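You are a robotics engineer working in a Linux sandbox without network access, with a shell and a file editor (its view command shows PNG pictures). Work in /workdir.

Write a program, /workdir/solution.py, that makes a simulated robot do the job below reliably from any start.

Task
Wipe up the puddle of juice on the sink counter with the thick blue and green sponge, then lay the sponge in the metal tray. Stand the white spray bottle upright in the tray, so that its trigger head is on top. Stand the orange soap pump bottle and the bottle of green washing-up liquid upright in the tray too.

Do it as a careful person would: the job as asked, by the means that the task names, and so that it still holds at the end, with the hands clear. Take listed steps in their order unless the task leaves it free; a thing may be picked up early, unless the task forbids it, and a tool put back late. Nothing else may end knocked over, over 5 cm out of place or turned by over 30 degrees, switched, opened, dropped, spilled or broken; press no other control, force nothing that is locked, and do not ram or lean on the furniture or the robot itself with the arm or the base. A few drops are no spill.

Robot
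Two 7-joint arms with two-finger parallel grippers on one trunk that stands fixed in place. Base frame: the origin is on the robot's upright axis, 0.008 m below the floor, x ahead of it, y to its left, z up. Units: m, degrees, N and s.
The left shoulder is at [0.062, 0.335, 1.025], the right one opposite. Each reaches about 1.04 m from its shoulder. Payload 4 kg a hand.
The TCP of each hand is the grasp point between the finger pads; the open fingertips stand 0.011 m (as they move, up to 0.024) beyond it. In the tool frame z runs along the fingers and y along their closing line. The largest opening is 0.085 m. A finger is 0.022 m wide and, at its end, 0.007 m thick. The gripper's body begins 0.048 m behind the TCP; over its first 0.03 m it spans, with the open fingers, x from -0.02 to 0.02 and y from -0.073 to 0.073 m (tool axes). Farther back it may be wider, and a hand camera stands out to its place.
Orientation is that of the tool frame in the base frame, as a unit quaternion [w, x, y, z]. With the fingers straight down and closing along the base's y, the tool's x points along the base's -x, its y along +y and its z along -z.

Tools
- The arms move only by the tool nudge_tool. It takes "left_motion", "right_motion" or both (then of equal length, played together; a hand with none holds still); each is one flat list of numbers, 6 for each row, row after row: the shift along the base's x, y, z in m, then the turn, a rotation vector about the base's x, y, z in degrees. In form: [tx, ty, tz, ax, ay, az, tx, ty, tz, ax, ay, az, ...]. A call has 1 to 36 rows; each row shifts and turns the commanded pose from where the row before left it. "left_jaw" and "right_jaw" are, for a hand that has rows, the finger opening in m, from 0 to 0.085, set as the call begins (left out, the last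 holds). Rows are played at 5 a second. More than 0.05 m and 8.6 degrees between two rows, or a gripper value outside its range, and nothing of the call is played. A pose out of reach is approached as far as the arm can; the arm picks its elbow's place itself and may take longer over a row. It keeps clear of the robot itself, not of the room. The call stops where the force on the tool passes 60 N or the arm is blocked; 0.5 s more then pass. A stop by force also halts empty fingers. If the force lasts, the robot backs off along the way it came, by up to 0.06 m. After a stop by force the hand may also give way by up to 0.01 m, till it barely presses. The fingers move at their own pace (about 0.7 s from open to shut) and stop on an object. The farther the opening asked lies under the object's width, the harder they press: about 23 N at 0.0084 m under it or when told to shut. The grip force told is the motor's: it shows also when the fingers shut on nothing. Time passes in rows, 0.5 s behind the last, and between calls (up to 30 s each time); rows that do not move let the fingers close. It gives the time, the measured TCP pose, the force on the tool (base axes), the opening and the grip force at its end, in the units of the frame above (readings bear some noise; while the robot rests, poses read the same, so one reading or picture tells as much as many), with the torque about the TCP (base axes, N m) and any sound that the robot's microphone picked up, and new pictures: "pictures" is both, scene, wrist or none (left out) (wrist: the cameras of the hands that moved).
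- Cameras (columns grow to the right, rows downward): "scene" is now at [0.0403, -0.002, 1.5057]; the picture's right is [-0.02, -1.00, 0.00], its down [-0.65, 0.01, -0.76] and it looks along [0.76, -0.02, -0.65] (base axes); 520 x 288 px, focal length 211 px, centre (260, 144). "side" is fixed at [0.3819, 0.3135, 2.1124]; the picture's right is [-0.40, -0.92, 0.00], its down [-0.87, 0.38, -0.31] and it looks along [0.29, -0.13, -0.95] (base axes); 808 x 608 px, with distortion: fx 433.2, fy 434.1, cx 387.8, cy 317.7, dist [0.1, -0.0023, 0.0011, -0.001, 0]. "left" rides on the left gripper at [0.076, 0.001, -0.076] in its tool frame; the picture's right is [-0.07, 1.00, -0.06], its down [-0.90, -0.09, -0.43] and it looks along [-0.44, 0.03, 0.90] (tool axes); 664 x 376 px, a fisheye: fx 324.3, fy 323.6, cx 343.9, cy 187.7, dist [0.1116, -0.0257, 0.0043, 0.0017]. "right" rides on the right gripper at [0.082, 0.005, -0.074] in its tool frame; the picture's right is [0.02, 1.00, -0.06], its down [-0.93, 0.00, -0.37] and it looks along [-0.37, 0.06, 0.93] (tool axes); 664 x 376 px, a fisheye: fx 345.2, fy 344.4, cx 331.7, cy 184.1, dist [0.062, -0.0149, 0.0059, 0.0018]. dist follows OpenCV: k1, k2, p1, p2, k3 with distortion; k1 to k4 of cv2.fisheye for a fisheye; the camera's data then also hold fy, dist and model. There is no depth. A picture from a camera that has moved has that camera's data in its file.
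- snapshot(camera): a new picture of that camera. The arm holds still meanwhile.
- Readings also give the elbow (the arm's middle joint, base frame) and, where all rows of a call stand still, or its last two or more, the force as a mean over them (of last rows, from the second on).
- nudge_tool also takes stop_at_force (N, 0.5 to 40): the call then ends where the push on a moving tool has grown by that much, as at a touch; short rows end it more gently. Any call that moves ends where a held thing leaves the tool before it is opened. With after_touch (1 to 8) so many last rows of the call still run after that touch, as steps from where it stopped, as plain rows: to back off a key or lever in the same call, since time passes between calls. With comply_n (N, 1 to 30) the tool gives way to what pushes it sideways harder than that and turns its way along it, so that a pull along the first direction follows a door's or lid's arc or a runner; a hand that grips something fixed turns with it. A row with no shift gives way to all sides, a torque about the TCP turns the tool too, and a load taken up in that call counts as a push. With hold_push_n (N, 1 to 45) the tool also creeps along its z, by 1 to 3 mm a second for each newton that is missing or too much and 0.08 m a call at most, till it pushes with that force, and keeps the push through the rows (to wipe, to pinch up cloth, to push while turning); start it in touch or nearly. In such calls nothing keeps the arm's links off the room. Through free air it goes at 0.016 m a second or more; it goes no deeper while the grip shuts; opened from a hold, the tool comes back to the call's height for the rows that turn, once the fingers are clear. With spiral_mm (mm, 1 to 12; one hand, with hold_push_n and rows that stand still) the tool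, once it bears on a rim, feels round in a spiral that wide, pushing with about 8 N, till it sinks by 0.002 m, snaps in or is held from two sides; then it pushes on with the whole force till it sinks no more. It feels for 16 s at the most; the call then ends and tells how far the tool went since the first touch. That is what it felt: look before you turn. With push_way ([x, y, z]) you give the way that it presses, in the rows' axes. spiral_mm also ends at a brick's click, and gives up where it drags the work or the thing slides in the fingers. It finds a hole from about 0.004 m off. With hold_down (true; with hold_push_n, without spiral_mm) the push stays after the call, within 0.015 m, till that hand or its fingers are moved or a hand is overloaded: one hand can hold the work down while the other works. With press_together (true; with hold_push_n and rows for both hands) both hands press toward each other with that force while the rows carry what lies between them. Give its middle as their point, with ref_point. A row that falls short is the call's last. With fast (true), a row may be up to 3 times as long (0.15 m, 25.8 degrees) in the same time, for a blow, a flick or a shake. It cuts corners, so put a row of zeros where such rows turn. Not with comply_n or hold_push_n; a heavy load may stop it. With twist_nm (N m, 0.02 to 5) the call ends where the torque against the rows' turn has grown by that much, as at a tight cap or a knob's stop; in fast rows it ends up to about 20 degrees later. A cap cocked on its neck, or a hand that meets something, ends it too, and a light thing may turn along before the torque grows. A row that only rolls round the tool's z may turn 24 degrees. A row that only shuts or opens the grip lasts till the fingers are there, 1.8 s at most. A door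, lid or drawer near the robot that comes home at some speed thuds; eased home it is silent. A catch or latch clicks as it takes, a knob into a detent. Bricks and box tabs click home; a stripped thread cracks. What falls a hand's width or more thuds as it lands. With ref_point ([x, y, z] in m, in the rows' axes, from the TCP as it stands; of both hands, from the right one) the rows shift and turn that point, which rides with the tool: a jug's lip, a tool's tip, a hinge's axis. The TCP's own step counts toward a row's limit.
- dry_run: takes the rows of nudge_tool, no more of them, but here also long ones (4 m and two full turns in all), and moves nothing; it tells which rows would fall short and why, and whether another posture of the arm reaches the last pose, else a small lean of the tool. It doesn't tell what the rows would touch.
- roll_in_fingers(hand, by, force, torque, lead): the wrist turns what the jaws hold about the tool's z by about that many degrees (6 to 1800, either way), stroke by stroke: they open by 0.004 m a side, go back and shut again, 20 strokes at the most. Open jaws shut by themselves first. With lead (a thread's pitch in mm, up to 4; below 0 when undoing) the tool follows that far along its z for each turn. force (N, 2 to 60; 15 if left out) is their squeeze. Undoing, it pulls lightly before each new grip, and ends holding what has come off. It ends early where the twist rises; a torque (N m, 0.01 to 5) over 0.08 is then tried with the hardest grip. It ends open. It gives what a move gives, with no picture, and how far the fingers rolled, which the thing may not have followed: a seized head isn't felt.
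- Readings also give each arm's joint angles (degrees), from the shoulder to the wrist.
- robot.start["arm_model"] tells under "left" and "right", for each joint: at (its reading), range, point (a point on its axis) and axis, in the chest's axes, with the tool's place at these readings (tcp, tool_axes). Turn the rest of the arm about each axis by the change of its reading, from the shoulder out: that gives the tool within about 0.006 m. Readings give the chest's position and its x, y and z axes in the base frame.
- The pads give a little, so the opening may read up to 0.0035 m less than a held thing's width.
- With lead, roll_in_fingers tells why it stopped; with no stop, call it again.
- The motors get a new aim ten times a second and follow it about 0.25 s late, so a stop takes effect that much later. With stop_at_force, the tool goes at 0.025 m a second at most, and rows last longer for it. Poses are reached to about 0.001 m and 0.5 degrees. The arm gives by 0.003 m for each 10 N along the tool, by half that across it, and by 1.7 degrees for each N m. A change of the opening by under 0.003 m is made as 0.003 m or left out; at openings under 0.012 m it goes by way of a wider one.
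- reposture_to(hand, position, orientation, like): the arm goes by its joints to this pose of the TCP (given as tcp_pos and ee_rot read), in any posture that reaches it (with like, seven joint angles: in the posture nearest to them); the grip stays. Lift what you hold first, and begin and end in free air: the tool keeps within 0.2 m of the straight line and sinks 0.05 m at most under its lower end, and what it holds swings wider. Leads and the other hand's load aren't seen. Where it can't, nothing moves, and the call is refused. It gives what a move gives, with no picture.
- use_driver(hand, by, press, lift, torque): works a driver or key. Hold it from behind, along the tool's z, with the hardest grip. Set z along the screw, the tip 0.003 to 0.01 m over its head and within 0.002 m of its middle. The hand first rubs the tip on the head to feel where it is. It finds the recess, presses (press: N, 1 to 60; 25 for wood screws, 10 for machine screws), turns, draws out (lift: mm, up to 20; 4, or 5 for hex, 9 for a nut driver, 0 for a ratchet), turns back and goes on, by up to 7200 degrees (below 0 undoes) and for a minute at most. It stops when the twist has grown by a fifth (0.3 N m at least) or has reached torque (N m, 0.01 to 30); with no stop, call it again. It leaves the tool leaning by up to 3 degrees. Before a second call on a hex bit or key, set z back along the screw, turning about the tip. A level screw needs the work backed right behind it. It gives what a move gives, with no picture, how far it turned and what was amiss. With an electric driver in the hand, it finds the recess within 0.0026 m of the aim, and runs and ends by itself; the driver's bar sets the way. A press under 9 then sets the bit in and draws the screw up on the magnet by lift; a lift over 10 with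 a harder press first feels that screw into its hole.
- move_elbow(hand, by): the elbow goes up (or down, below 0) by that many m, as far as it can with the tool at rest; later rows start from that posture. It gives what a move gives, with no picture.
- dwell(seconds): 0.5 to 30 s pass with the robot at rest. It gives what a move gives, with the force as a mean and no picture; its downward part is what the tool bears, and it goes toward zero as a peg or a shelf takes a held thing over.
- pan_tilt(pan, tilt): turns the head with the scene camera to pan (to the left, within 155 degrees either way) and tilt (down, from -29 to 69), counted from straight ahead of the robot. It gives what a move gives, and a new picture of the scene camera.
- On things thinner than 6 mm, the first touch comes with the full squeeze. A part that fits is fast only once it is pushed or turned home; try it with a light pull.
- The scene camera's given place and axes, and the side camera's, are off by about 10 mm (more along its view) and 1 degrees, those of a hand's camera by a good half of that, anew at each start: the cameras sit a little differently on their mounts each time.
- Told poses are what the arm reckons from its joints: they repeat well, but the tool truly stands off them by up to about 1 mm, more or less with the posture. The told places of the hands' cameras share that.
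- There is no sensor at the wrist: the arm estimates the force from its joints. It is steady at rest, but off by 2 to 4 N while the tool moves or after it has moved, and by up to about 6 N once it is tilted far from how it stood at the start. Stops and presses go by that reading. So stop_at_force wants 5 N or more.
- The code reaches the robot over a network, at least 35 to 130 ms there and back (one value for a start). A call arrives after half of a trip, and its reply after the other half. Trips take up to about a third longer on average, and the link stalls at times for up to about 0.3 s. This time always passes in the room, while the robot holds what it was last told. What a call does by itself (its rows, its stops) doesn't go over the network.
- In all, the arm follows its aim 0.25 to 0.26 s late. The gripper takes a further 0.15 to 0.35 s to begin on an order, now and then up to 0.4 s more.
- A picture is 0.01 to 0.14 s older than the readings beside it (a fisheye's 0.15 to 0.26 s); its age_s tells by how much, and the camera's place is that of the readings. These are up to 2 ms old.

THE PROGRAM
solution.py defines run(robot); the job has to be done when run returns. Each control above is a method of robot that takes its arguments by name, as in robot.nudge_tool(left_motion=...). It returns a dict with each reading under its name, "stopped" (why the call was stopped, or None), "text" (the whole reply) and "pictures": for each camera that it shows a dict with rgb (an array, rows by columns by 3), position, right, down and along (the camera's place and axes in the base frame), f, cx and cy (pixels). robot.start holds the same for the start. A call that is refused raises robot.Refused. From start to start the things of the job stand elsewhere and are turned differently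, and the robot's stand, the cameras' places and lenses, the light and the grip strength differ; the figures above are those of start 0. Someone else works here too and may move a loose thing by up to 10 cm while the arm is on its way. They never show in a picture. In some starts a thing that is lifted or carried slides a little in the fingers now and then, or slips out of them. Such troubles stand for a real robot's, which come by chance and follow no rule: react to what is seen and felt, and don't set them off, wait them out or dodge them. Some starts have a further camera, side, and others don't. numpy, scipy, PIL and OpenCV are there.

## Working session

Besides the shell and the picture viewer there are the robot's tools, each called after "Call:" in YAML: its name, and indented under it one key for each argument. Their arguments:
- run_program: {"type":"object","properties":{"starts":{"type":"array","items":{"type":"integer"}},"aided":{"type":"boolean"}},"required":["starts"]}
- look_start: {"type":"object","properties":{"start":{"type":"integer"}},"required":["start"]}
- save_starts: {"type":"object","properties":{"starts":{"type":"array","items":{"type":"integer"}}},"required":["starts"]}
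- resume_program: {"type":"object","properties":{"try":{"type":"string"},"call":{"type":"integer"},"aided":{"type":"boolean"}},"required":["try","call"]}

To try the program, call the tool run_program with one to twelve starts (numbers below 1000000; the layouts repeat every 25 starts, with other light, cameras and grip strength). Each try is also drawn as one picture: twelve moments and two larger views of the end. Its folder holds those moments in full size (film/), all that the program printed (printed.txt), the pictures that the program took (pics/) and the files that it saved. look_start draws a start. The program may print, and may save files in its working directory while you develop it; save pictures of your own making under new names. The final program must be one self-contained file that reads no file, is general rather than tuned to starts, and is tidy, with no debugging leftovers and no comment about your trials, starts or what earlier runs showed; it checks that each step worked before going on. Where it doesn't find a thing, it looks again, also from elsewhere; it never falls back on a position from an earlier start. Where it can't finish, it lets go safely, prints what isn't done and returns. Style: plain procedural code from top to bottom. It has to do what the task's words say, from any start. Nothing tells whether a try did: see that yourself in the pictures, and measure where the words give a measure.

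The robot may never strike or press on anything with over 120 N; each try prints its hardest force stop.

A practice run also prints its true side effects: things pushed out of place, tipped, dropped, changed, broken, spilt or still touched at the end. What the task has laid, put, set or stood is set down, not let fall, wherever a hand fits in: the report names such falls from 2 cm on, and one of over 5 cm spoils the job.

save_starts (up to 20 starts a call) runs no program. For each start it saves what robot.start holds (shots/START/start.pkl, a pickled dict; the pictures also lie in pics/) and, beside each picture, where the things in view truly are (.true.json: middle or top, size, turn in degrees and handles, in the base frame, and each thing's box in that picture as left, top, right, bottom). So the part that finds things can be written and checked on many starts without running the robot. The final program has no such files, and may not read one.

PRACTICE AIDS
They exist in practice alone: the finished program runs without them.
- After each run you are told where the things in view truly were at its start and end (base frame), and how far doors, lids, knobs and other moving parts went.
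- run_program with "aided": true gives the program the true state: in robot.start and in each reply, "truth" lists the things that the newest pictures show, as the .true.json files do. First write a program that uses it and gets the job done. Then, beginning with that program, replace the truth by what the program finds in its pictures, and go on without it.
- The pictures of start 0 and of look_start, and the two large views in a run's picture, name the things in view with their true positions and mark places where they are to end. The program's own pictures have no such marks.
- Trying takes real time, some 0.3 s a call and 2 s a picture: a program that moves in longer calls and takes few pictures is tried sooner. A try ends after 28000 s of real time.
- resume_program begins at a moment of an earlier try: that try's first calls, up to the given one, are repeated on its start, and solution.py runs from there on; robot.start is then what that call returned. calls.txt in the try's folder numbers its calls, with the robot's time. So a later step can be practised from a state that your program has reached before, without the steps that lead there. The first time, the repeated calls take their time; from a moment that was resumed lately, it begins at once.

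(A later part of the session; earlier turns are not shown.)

View /workdir/v/m34_0.png

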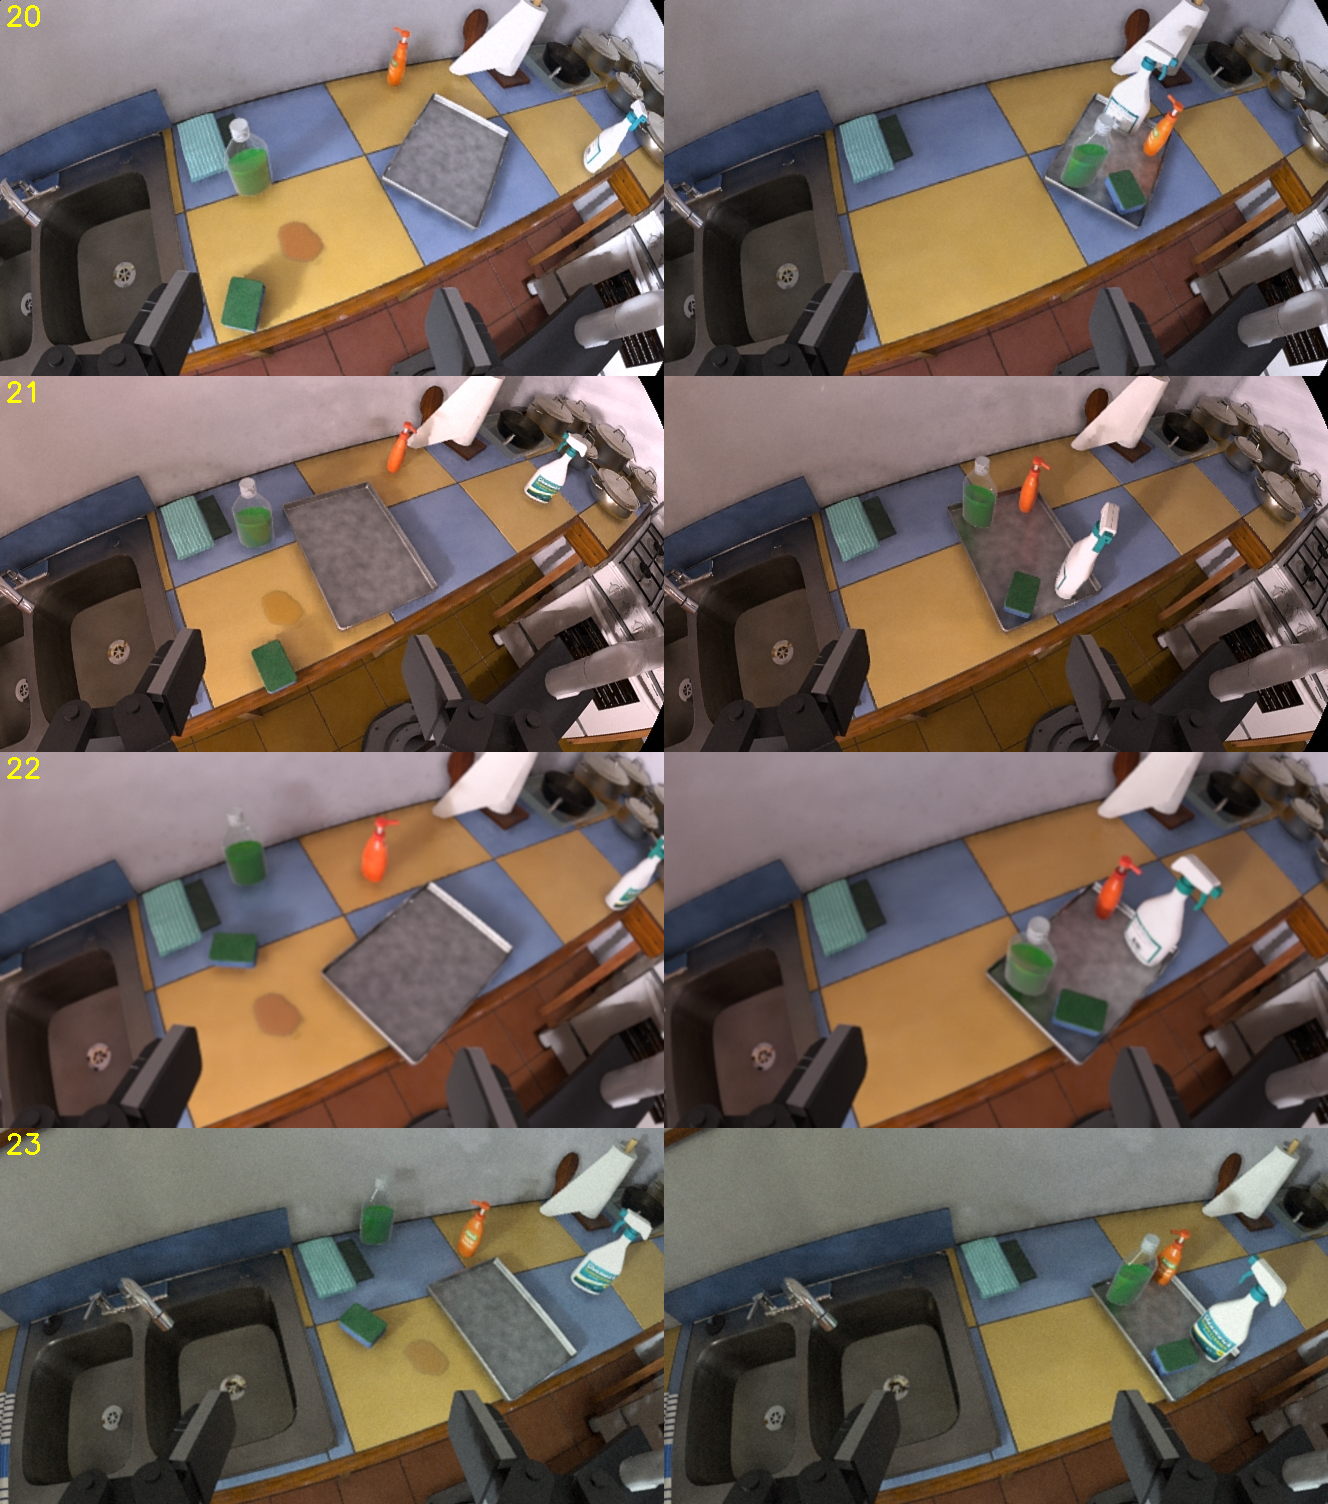

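View /workdir/v/m34_1.png

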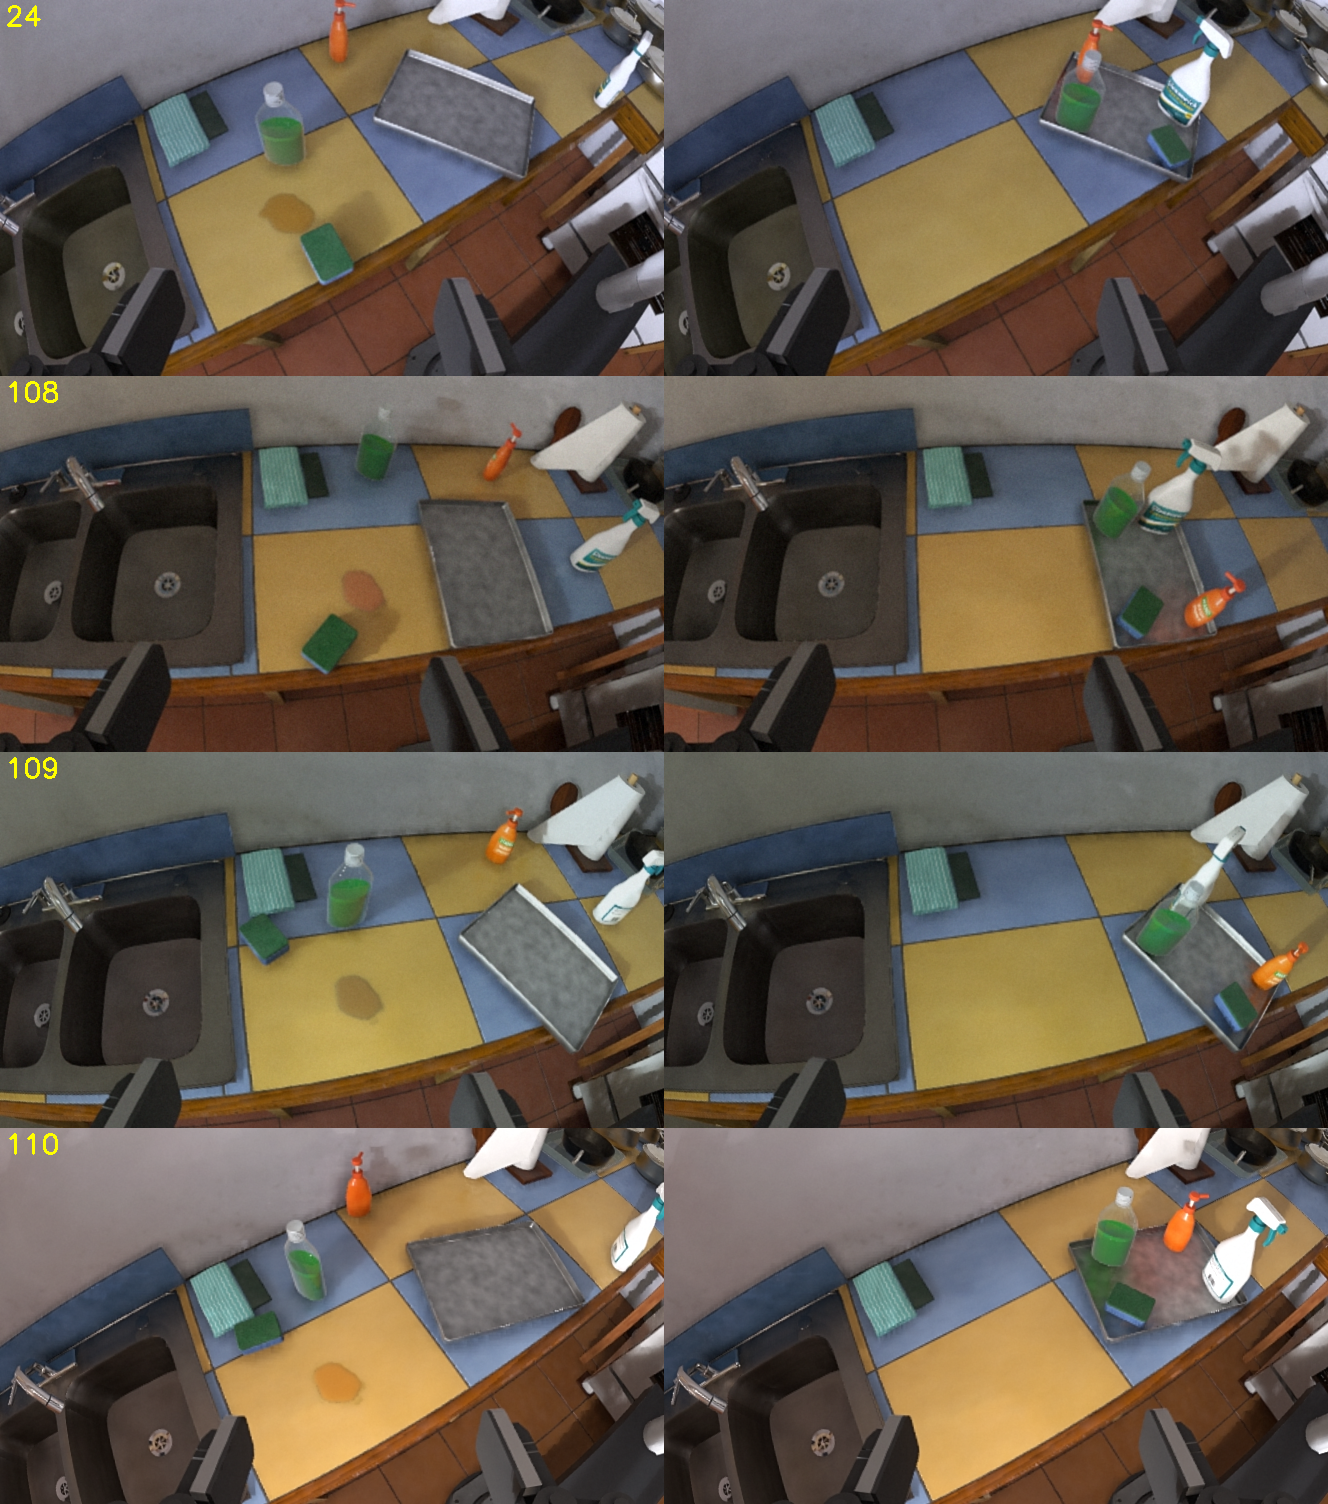

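View /workdir/v/m34_2.png

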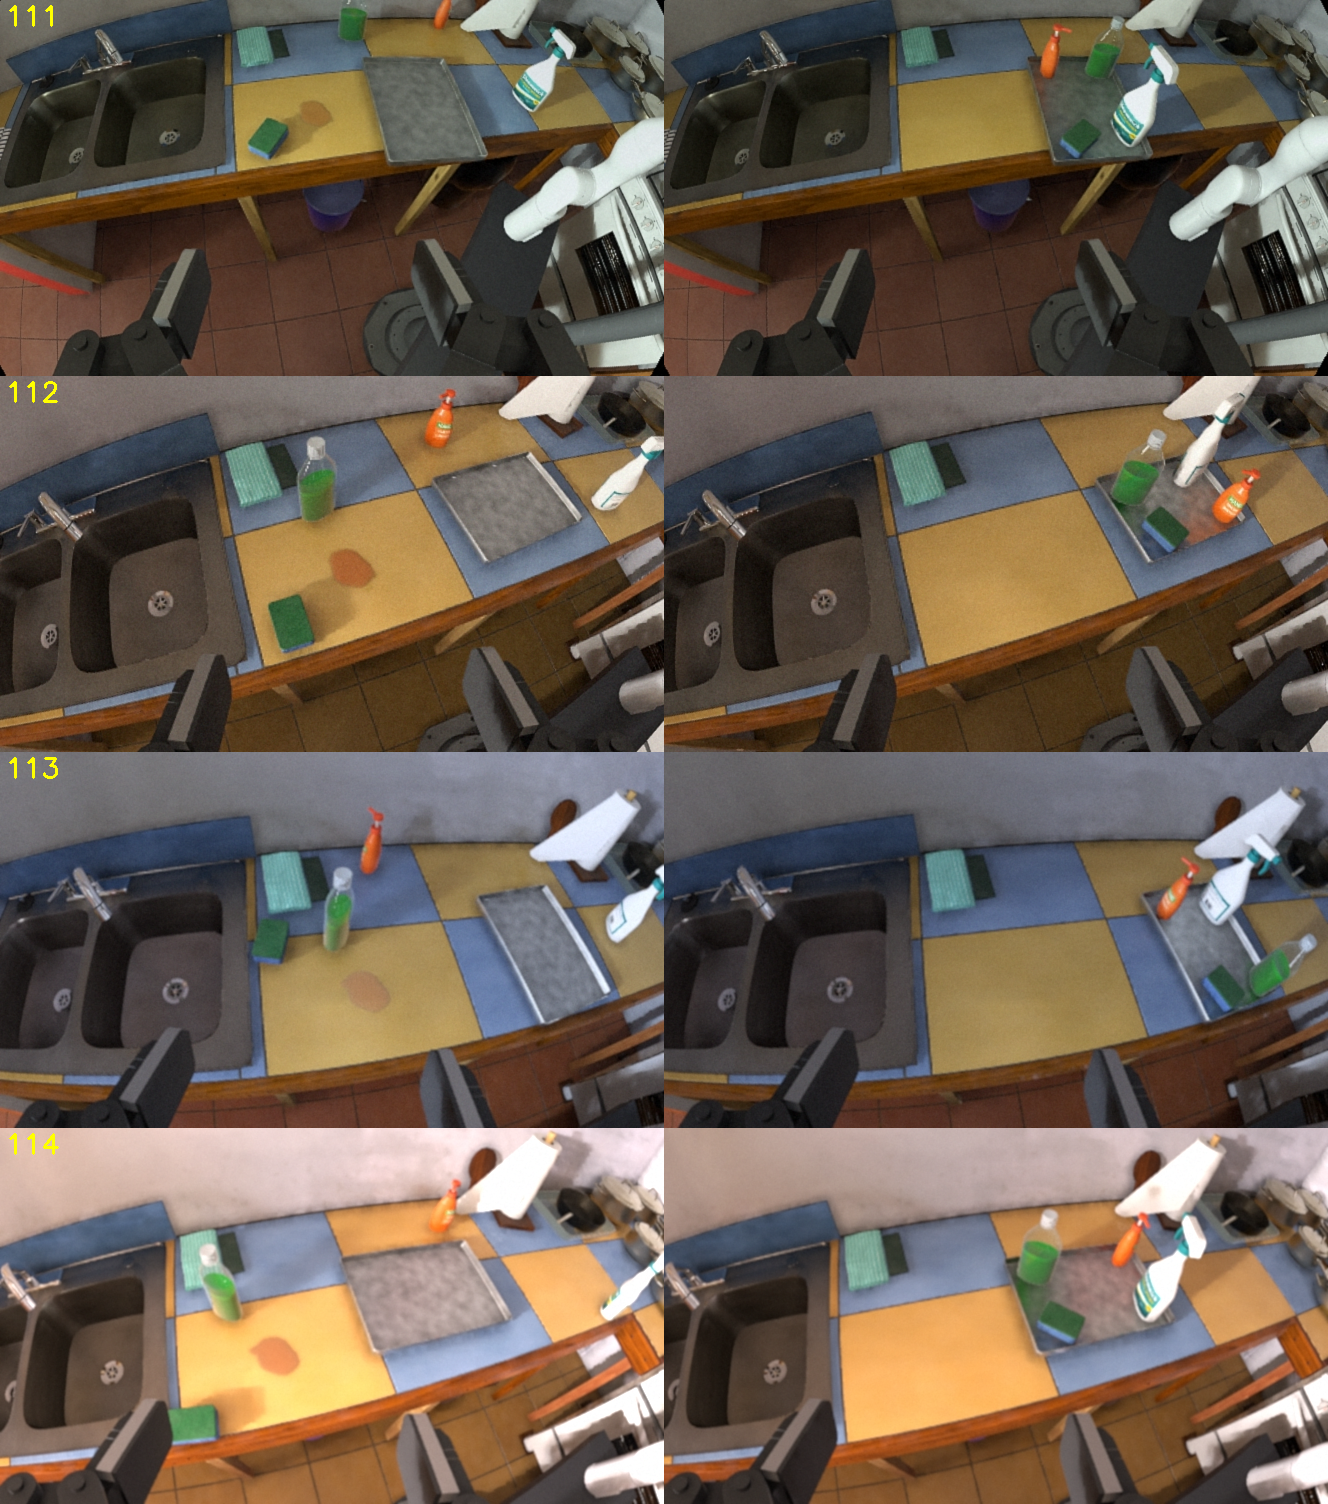

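View /workdir/runs/034_start23/film.png

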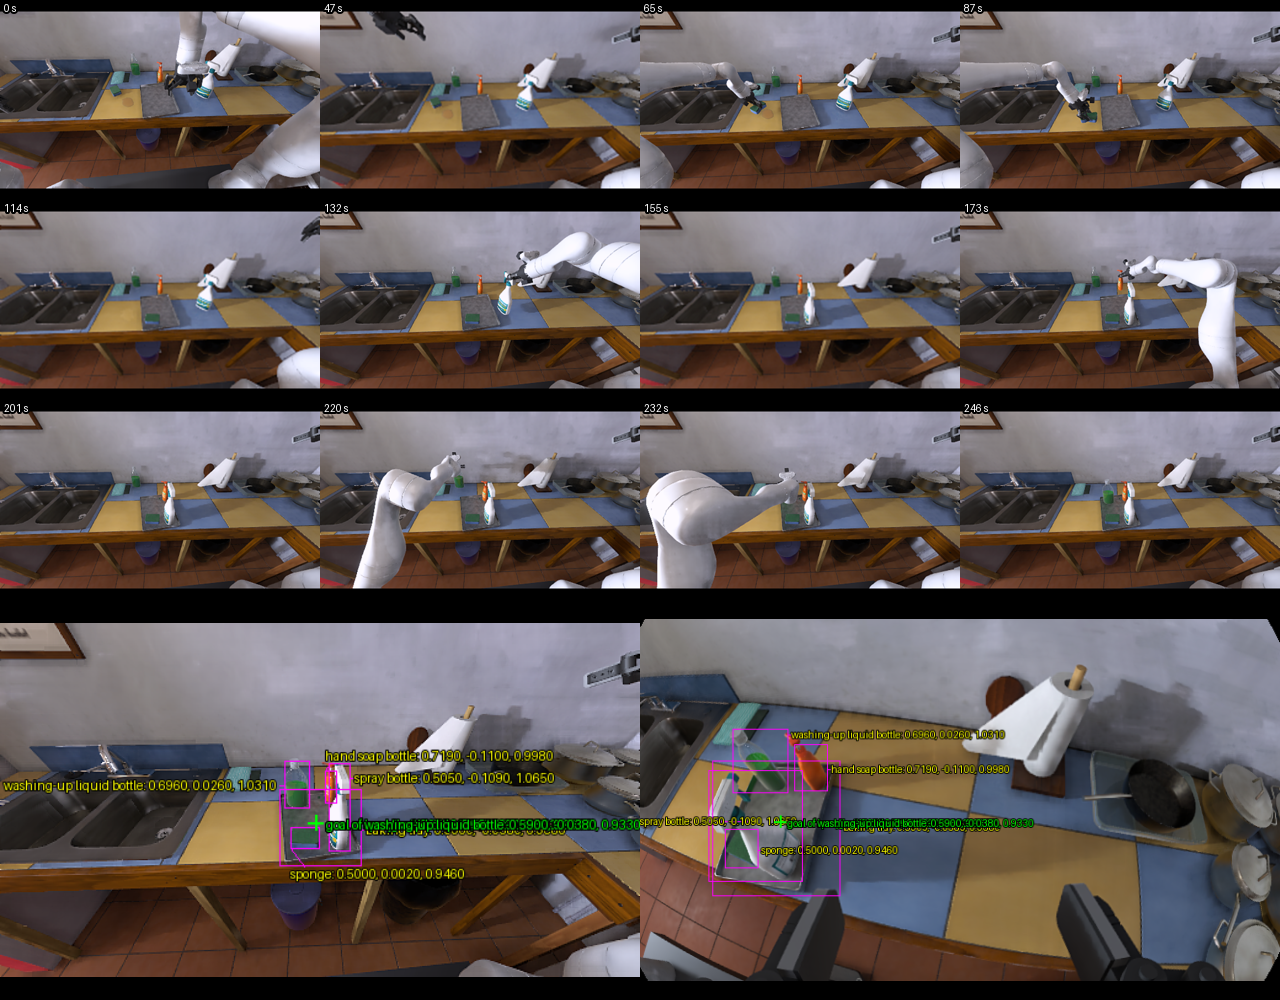

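Call:
run_program:
  starts: [45,46,47,48,49,5115,20316,77717,123418,400019,654300,908201]

```text
start 45: the program ran to its end; ended at 320 s after 254 calls; force stops 0; side effects: none; picture: runs/035_start45/film.png
truly, at the start (base frame, m): sponge middle [0.547, 0.486, 0.943]; baking tray middle [0.683, -0.097, 0.939], turned 123.0 degrees; spray bottle middle [0.488, -0.573, 1.062], turned -58.0 degrees; hand soap bottle middle [0.983, -0.106, 0.996], turned 145.0 degrees; washing-up liquid bottle middle [0.794, 0.379, 1.028], turned -89.0 degrees; spray bottle trigger middle [0.468, -0.542, 1.152], turned to -0.0 degrees (shut 0.0, open 20.0)
truly, at the end (base frame, m): sponge middle [0.58, -0.042, 0.947]; baking tray middle [0.683, -0.097, 0.939], turned 123.0 degrees; spray bottle middle [0.675, -0.21, 1.066], turned -28.0 degrees; hand soap bottle middle [0.677, 0.047, 1.0], turned 151.0 degrees; washing-up liquid bottle middle [0.798, -0.172, 1.032], turned -140.0 degrees
truly, parts that move: spray bottle trigger turns from 0 (shut) to 20 (open) degrees: -0 at the start, -0 to -0 on the way, -0 at the end; hand soap pump slides from 0 (shut) to 12 (open) mm: -0 at the start, -0 to -0 on the way, -0 at the end; hanging paper towel turns from 0 (shut) to 50 (open) degrees: -0 at the start, -0 to -0 on the way, -0 at the end
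Trouble: stopped in row 6 (left hand): the held thing left the tool; the commanded pose is now the measured one
Done.

start 46: the program ran to its end; ended at 282 s after 219 calls; force stops 0; side effects: none; picture: runs/035_start46/film.png
truly, at the start (base frame, m): sponge middle [0.518, 0.406, 0.93]; baking tray middle [0.696, 0.098, 0.926], turned 175.0 degrees; spray bottle middle [0.607, -0.636, 1.048], turned -139.0 degrees; hand soap bottle middle [0.909, -0.182, 0.982], turned -55.0 degrees; washing-up liquid bottle middle [0.832, 0.312, 1.015], turned -109.0 degrees
truly, at the end (base frame, m): sponge middle [0.584, 0.164, 0.934]; baking tray middle [0.696, 0.098, 0.926], turned 175.0 degrees; spray bottle middle [0.654, 0.039, 1.052], turned -78.0 degrees; hand soap bottle middle [0.818, -0.006, 0.986], turned 0.0 degrees; washing-up liquid bottle middle [0.833, 0.152, 1.019], turned -125.0 degrees
truly, parts that move: spray bottle trigger turns from 0 (shut) to 20 (open) degrees: -0 at the start, -0 to -0 on the way, -0 at the end; hanging paper towel turns from 0 (shut) to 50 (open) degrees: -0 at the start, -0 to -0 on the way, -0 at the end; hand soap pump slides from 0 (shut) to 12 (open) mm: -0 at the start, -0 to -0 on the way, -0 at the end
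Done.

start 47: the program ran to its end; ended at 283 s after 248 calls; force stops 0; side effects: none; picture: runs/035_start47/film.png
truly, at the start (base frame, m): sponge middle [0.787, 0.402, 0.932]; baking tray middle [0.591, 0.062, 0.928], turned 106.0 degrees; spray bottle middle [0.482, -0.611, 1.051], turned -101.0 degrees; hand soap bottle middle [0.849, 0.034, 0.985], turned 11.0 degrees; washing-up liquid bottle middle [0.97, 0.303, 1.017], turned 77.0 degrees
truly, at the end (base frame, m): sponge middle [0.52, 0.151, 0.937]; baking tray middle [0.591, 0.062, 0.928], turned 106.0 degrees; spray bottle middle [0.673, -0.043, 1.055], turned 1.0 degrees; hand soap bottle middle [0.63, 0.203, 0.989], turned -19.0 degrees; washing-up liquid bottle middle [0.541, -0.08, 1.022], turned 80.0 degrees
truly, parts that move: spray bottle trigger turns from 0 (shut) to 20 (open) degrees: -0 at the start, -0 to -0 on the way, -0 at the end; hand soap pump slides from 0 (shut) to 12 (open) mm: -0 at the start, -0 to -0 on the way, -0 at the end; hanging paper towel turns from 0 (shut) to 50 (open) degrees: -0 at the start, -0 to -0 on the way, -0 at the end
Done.

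start 48: the program ran to its end; ended at 243 s after 210 calls; force stops 0; side effects: none; picture: runs/035_start48/film.png
truly, at the start (base frame, m): sponge middle [0.697, 0.292, 0.942]; baking tray middle [0.592, -0.038, 0.938], turned 6.0 degrees; spray bottle middle [0.609, -0.395, 1.06], turned -139.0 degrees; hand soap bottle middle [0.833, -0.082, 0.994], turned 176.0 degrees; washing-up liquid bottle middle [0.956, 0.148, 1.027], turned 74.0 degrees; spray bottle trigger middle [0.637, -0.371, 1.15], turned to -0.0 degrees (shut 0.0, open 20.0)
truly, at the end (base frame, m): sponge middle [0.498, 0.004, 0.946]; baking tray middle [0.592, -0.038, 0.938], turned 6.0 degrees; spray bottle middle [0.505, -0.116, 1.065], turned -174.0 degrees; hand soap bottle middle [0.71, -0.107, 0.998], turned -165.0 degrees; washing-up liquid bottle middle [0.692, 0.024, 1.031], turned 75.0 degrees
truly, parts that move: spray bottle trigger turns from 0 (shut) to 20 (open) degrees: -0 at the start, -0 to -0 on the way, -0 at the end; hand soap pump slides from 0 (shut) to 12 (open) mm: -0 at the start, -0 to -0 on the way, -0 at the end; hanging paper towel turns from 0 (shut) to 50 (open) degrees: -0 at the start, -0 to -0 on the way, -0 at the end
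Done.

start 49: the program ran to its end; ended at 267 s after 208 calls; force stops 0; side effects: none; picture: runs/035_start49/film.png
truly, at the start (base frame, m): sponge middle [0.558, 0.284, 0.943]; baking tray middle [0.687, -0.169, 0.939], turned -146.0 degrees; spray bottle middle [0.507, -0.669, 1.061], turned 101.0 degrees; hand soap bottle middle [0.994, -0.015, 0.995], turned -13.0 degrees; washing-up liquid bottle middle [0.789, 0.244, 1.027], turned 55.0 degrees
truly, at the end (base frame, m): sponge middle [0.554, -0.182, 0.947]; baking tray middle [0.687, -0.169, 0.939], turned -146.0 degrees; spray bottle middle [0.631, -0.29, 1.066], turned -179.0 degrees; hand soap bottle middle [0.833, -0.155, 0.999], turned -29.0 degrees; washing-up liquid bottle middle [0.731, -0.037, 1.032], turned 30.0 degrees
truly, parts that move: spray bottle trigger turns from 0 (shut) to 20 (open) degrees: -0 at the start, -0 to -0 on the way, -0 at the end; hand soap pump slides from 0 (shut) to 12 (open) mm: -0 at the start, -0 to -0 on the way, -0 at the end; hanging paper towel turns from 0 (shut) to 50 (open) degrees: -0 at the start, -0 to -0 on the way, -0 at the end
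Done.

start 5115: the program ran to its end; ended at 370 s after 256 calls; force stops 0; side effects: hand soap is still touched; hand soap pump is still touched; picture: runs/035_start5115/film.png
truly, at the start (base frame, m): sponge middle [0.733, 0.344, 0.932]; baking tray middle [0.724, -0.095, 0.928], turned 99.0 degrees; spray bottle middle [0.62, -0.502, 1.051], turned 162.0 degrees; hand soap bottle middle [0.936, 0.129, 0.985], turned -3.0 degrees; washing-up liquid bottle middle [0.833, 0.24, 1.017], turned -1.0 degrees
truly, at the end (base frame, m): sponge middle [0.645, -0.017, 0.936]; baking tray middle [0.723, -0.095, 0.928], turned 99.0 degrees; spray bottle middle [0.797, -0.206, 1.055], turned 171.0 degrees; hand soap bottle middle [0.34, 0.416, 1.382], turned -62.0 degrees; washing-up liquid bottle middle [0.76, 0.03, 1.021], turned -33.0 degrees; hand soap pump middle [0.389, 0.401, 1.463], slid to -0.0 (shut 0.0, open 0.012)
truly, parts that move: spray bottle trigger turns from 0 (shut) to 20 (open) degrees: -0 at the start, -0 to -0 on the way, -0 at the end; hand soap pump slides from 0 (shut) to 12 (open) mm: -0 at the start, -0 to -0 on the way, -0 at the end; hanging paper towel turns from 0 (shut) to 50 (open) degrees: -0 at the start, -0 to -0 on the way, -0 at the end
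Trouble: stopped in row 7 (right hand): the held thing left the tool; the commanded pose is now the measured one
Trouble: stopped in row 4 (left hand): the held thing left the tool; the commanded pose is now the measured one
Not done: the soap bottle isn't in the tray as asked.

start 20316: the program ran to its end; ended at 265 s after 208 calls; force stops 0; side effects: none; picture: runs/035_start20316/film.png
truly, at the start (base frame, m): sponge middle [0.672, 0.561, 0.934]; baking tray middle [0.717, 0.083, 0.93], turned -49.0 degrees; spray bottle middle [0.833, -0.344, 1.052], turned -46.0 degrees; hand soap bottle middle [1.0, 0.045, 0.986], turned 3.0 degrees; washing-up liquid bottle middle [0.934, 0.381, 1.019], turned 154.0 degrees
truly, at the end (base frame, m): sponge middle [0.601, 0.117, 0.937]; baking tray middle [0.717, 0.083, 0.929], turned -49.0 degrees; spray bottle middle [0.727, -0.039, 1.056], turned -23.0 degrees; hand soap bottle middle [0.85, 0.035, 0.99], turned -22.0 degrees; washing-up liquid bottle middle [0.694, 0.207, 1.023], turned 124.0 degrees
truly, parts that move: spray bottle trigger turns from 0 (shut) to 20 (open) degrees: -0 at the start, -0 to -0 on the way, -0 at the end; hand soap pump slides from 0 (shut) to 12 (open) mm: -0 at the start, -0 to -0 on the way, -0 at the end; hanging paper towel turns from 0 (shut) to 50 (open) degrees: -0 at the start, -0 to -0 on the way, -0 at the end
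Done.

start 77717: the program ran to its end; ended at 237 s after 204 calls; force stops 0; side effects: none; picture: runs/035_start77717/film.png
truly, at the start (base frame, m): sponge middle [0.487, 0.543, 0.935]; baking tray middle [0.615, 0.153, 0.932], turned 4.0 degrees; spray bottle middle [0.717, -0.254, 1.054], turned -100.0 degrees; hand soap bottle middle [0.907, -0.07, 0.988], turned 145.0 degrees; washing-up liquid bottle middle [0.804, 0.394, 1.021], turned -93.0 degrees; spray bottle trigger middle [0.723, -0.218, 1.144], turned to -0.0 degrees (shut 0.0, open 20.0); washing-up liquid cap middle [0.804, 0.394, 1.114], turned -93.0 degrees
truly, at the end (base frame, m): sponge middle [0.502, 0.194, 0.94]; baking tray middle [0.615, 0.153, 0.932], turned 4.0 degrees; spray bottle middle [0.735, 0.109, 1.058], turned -100.0 degrees; hand soap bottle middle [0.498, 0.069, 0.993], turned 150.0 degrees; washing-up liquid bottle middle [0.711, 0.223, 1.025], turned -142.0 degrees
truly, parts that move: spray bottle trigger turns from 0 (shut) to 20 (open) degrees: -0 at the start, -0 to -0 on the way, -0 at the end; hanging paper towel turns from 0 (shut) to 50 (open) degrees: -0 at the start, -0 to -0 on the way, -0 at the end; hand soap pump slides from 0 (shut) to 12 (open) mm: -0 at the start, -0 to -0 on the way, -0 at the end
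Done.

start 123418: the program ran to its end; ended at 262 s after 213 calls; force stops 0; side effects: none; picture: runs/035_start123418/film.png
truly, at the start (base frame, m): sponge middle [0.349, 0.735, 0.937]; baking tray middle [0.534, 0.382, 0.933], turned 133.0 degrees; spray bottle middle [0.815, 0.014, 1.055], turned 21.0 degrees; hand soap bottle middle [0.522, 0.67, 0.989], turned 13.0 degrees; washing-up liquid bottle middle [0.642, 0.788, 1.022], turned -9.0 degrees; hand soap pump middle [0.52, 0.665, 1.085], slid to -0.0 (shut 0.0, open 0.012); spray bottle trigger middle [0.781, 0.001, 1.146], turned to -0.0 degrees (shut 0.0, open 20.0)
truly, at the end (base frame, m): sponge middle [0.412, 0.411, 0.941]; baking tray middle [0.534, 0.382, 0.933], turned 133.0 degrees; spray bottle middle [0.571, 0.242, 1.059], turned 28.0 degrees; hand soap bottle middle [0.687, 0.333, 0.994], turned -23.0 degrees; washing-up liquid bottle middle [0.501, 0.518, 1.026], turned -83.0 degrees; washing-up liquid cap middle [0.501, 0.518, 1.119], turned -83.0 degrees
truly, parts that move: hand soap pump slides from 0 (shut) to 12 (open) mm: -0 at the start, -0 to -0 on the way, -0 at the end; spray bottle trigger turns from 0 (shut) to 20 (open) degrees: -0 at the start, -0 to -0 on the way, -0 at the end; hanging paper towel turns from 0 (shut) to 50 (open) degrees: -0 at the start, -0 to -0 on the way, -0 at the end
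Done.

start 400019: the program ran to its end; ended at 272 s after 218 calls; force stops 0; side effects: none; picture: runs/035_start400019/film.png
truly, at the start (base frame, m): sponge middle [0.825, 0.433, 0.94]; baking tray middle [0.622, 0.131, 0.937], turned -10.0 degrees; spray bottle middle [0.47, -0.535, 1.059], turned -94.0 degrees; hand soap bottle middle [0.926, 0.213, 0.993], turned 4.0 degrees; washing-up liquid bottle middle [0.958, 0.321, 1.025], turned -18.0 degrees; spray bottle trigger middle [0.475, -0.498, 1.149], turned to -0.0 degrees (shut 0.0, open 20.0)
truly, at the end (base frame, m): sponge middle [0.52, 0.199, 0.945]; baking tray middle [0.622, 0.131, 0.937], turned -10.0 degrees; spray bottle middle [0.52, 0.067, 1.063], turned 2.0 degrees; hand soap bottle middle [0.729, 0.021, 0.997], turned -61.0 degrees; washing-up liquid bottle middle [0.748, 0.184, 1.029], turned -26.0 degrees
truly, parts that move: spray bottle trigger turns from 0 (shut) to 20 (open) degrees: -0 at the start, -0 to -0 on the way, -0 at the end; hand soap pump slides from 0 (shut) to 12 (open) mm: -0 at the start, -0 to -0 on the way, -0 at the end
Done.

start 654300: the program ran to its end; ended at 312 s after 238 calls; force stops 0; side effects: none; picture: runs/035_start654300/film.png
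truly, at the start (base frame, m): sponge middle [0.519, 0.515, 0.944]; baking tray middle [0.66, -0.072, 0.94], turned -138.0 degrees; spray bottle middle [0.71, -0.466, 1.062], turned -96.0 degrees; hand soap bottle middle [0.942, 0.123, 0.997], turned 60.0 degrees; washing-up liquid bottle middle [0.966, 0.368, 1.029], turned -132.0 degrees
truly, at the end (base frame, m): sponge middle [0.551, -0.103, 0.948]; baking tray middle [0.66, -0.072, 0.94], turned -138.0 degrees; spray bottle middle [0.772, -0.043, 1.066], turned -94.0 degrees; hand soap bottle middle [0.616, -0.214, 1.001], turned 69.0 degrees; washing-up liquid bottle middle [0.686, 0.049, 1.033], turned -127.0 degrees
truly, parts that move: spray bottle trigger turns from 0 (shut) to 20 (open) degrees: -0 at the start, -0 to -0 on the way, -0 at the end; hand soap pump slides from 0 (shut) to 12 (open) mm: -0 at the start, -0 to -0 on the way, -0 at the end; hanging paper towel turns from 0 (shut) to 50 (open) degrees: -0 at the start, -0 to -0 on the way, -0 at the end
Done.

start 908201: the program ran to its end; ended at 469 s after 423 calls; force stops 0; side effects: none; picture: runs/035_start908201/film.png
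truly, at the start (base frame, m): sponge middle [0.74, 0.042, 0.929]; baking tray middle [0.494, -0.377, 0.924], turned 128.0 degrees; spray bottle middle [0.231, -0.588, 1.046], turned -8.0 degrees; hand soap bottle middle [0.811, -0.472, 0.981], turned 99.0 degrees; washing-up liquid bottle middle [0.824, -0.611, 1.013], turned -90.0 degrees; spray bottle trigger middle [0.195, -0.583, 1.137], turned to -0.0 degrees (shut 0.0, open 20.0)
truly, at the end (base frame, m): sponge middle [0.47, -0.278, 0.932]; baking tray middle [0.494, -0.377, 0.924], turned 128.0 degrees; spray bottle middle [0.41, -0.377, 1.051], turned -23.0 degrees; hand soap bottle middle [0.498, -0.516, 0.985], turned 124.0 degrees; washing-up liquid bottle middle [0.605, -0.417, 1.017], turned -113.0 degrees; spray bottle trigger middle [0.377, -0.363, 1.141], turned to -0.0 degrees (shut 0.0, open 20.0)
truly, parts that move: spray bottle trigger turns from 0 (shut) to 20 (open) degrees: -0 at the start, -0 to -0 on the way, -0 at the end; hand soap pump slides from 0 (shut) to 12 (open) mm: -0 at the start, -0 to 1.1 on the way, -0 at the end; hanging paper towel turns from 0 (shut) to 50 (open) degrees: -0 at the start, -0 to -0 on the way, -0 at the end
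Trouble: stopped in row 5 (right hand): the held thing left the tool; the commanded pose is now the measured one
Trouble: the soap bottle has slid in the fingers
Trouble: the soap bottle has slid in the fingers
Trouble: the soap bottle has slid in the fingers
Trouble: stopped in row 5 (right hand): the held thing left the tool; the commanded pose is now the measured one
Trouble: the washing-up liquid has slid in the fingers
Done.
```

View /workdir/runs/035_start5115/film.png

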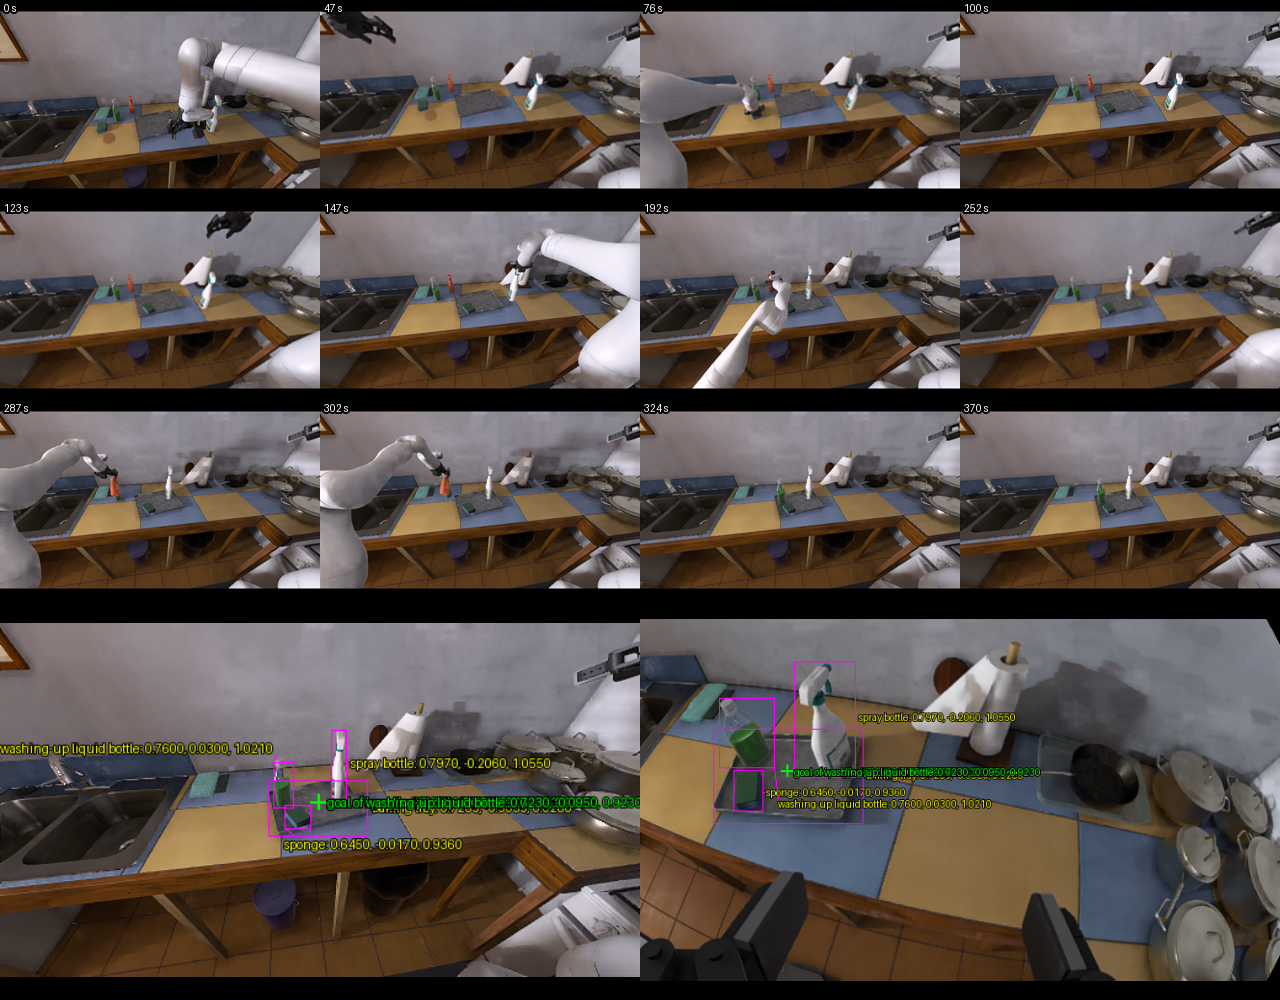

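```bash
cd /workdir && wc -l runs/035_start5115/calls.txt && grep -n "left the tool" runs/035_start5115/calls.txt | cut -c1-200; sed -n 125,215p runs/035_start5115/calls.txt | cut -c1-170
```

```text
252 runs/035_start5115/calls.txt
125 163.2 s nudge_tool
126 163.2 s snapshot
127 163.3 s snapshot
128 163.3 s snapshot
129 165.2 s nudge_tool
130 167.5 s nudge_tool
131 171.1 s reposture_to
132 171.1 s snapshot
133 171.2 s snapshot
134 171.2 s snapshot
135 186.2 s reposture_to
136 190.0 s nudge_tool
137 190.1 s snapshot
138 190.1 s snapshot
139 190.2 s snapshot
140 191.9 s nudge_tool
141 191.9 s snapshot
142 192.0 s snapshot
143 192.1 s snapshot
144 193.6 s nudge_tool
145 195.1 s nudge_tool
146 197.4 s nudge_tool
147 199.5 s move_elbow
148 200.9 s nudge_tool
149 200.9 s snapshot
150 201.0 s snapshot
151 201.0 s snapshot
152 202.4 s nudge_tool
153 202.5 s snapshot
154 202.5 s snapshot
155 202.6 s snapshot
156 206.6 s nudge_tool
157 207.8 s nudge_tool
158 208.9 s nudge_tool
159 209.8 s nudge_tool
160 211.4 s nudge_tool
161 212.8 s nudge_tool
162 212.8 s snapshot
163 212.8 s snapshot
164 212.9 s snapshot
165 215.3 s nudge_tool
166 218.8 s nudge_tool
167 222.4 s reposture_to
168 222.4 s snapshot
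169 222.5 s snapshot
170 222.5 s snapshot
171 229.0 s reposture_to
172 232.9 s reposture_to
173 232.9 s snapshot
174 233.0 s snapshot
175 237.0 s reposture_to
176 240.9 s reposture_to
177 246.5 s nudge_tool
178 248.6 s nudge_tool
179 248.7 s snapshot
180 248.7 s snapshot
181 251.8 s reposture_to
182 254.9 s reposture_to
183 263.0 s reposture_to
184 266.1 s reposture_to
185 266.1 s snapshot
186 266.2 s snapshot
187 269.3 s reposture_to
188 272.4 s reposture_to
189 282.0 s reposture_to
190 284.7 s nudge_tool
191 284.8 s snapshot
192 284.8 s snapshot
193 284.9 s snapshot
194 286.6 s nudge_tool
195 286.7 s snapshot
196 286.7 s snapshot
197 286.8 s snapshot
198 288.3 s nudge_tool
199 290.0 s nudge_tool
200 295.6 s nudge_tool
201 297.1 s nudge_tool
202 297.2 s snapshot
203 297.2 s snapshot
204 297.3 s snapshot
205 300.7 s nudge_tool
206 300.7 s snapshot
207 300.8 s snapshot
208 300.8 s snapshot
209 302.2 s nudge_tool
210 302.3 s snapshot
211 302.4 s snapshot
212 302.4 s snapshot
213 305.6 s nudge_tool
214 305.6 s snapshot
215 305.7 s snapshot
```

```bash
cd /workdir && ls runs/035_start5115/pics/*.png | sed 's/.*\///' | tr '\n' ' ' | cut -c700-1900; cat > pm.py <<'E'
import cv2,glob,sys,numpy as np
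run,lo,hi=sys.argv[1],int(sys.argv[2]),int(sys.argv[3]);cams=sys.argv[4:] or ["left","right"]
ims=[]
for f in sorted(glob.glob(f"runs/{run}/pics/*.png")):
    n,c=f.split('/')[-1][:-4].split('_')
    if lo<=int(n)<=hi and c in cams:
        im=cv2.resize(cv2.imread(f),(664,376));cv2.putText(im,n+c,(5,25),0,0.8,(0,255,255),2);ims.append(im)
if len(ims)%2: ims.append(ims[0]*0)
cv2.imwrite("v/pm.png",np.vstack([np.hstack(ims[i:i+2]) for i in range(0,len(ims),2)]))
E
python3 pm.py 035_start5115 148 172
```

```text
_scene.png 105_left.png 106_right.png 108_scene.png 109_left.png 110_right.png 115_scene.png 116_left.png 117_right.png 119_scene.png 120_left.png 121_right.png 123_scene.png 124_left.png 125_right.png 127_scene.png 128_left.png 129_right.png 132_scene.png 133_left.png 134_right.png 139_scene.png 140_left.png 141_right.png 145_scene.png 146_left.png 147_right.png 151_scene.png 152_left.png 153_right.png 155_scene.png 156_left.png 157_right.png 163_scene.png 164_left.png 165_right.png 167_scene.png 168_left.png 169_right.png 176_scene.png 177_left.png 178_right.png 182_scene.png 183_left.png 184_right.png 187_left.png 188_right.png 196_left.png 197_right.png 204_left.png 205_right.png 211_scene.png 212_left.png 213_right.png 215_scene.png 216_left.png 217_right.png 222_scene.png 223_left.png 224_right.png 226_scene.png 227_left.png 228_right.png 230_scene.png 231_left.png 232_right.png 234_scene.png 235_left.png 236_right.png 239_scene.png 240_left.png 241_right.png 246_scene.png 247_left.png 248_right.png 252_scene.png 253_left.png 254_right.png 257_left.png 258_right.png 266_left.png 267_right.png 273_left.png 274_right.png 
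```

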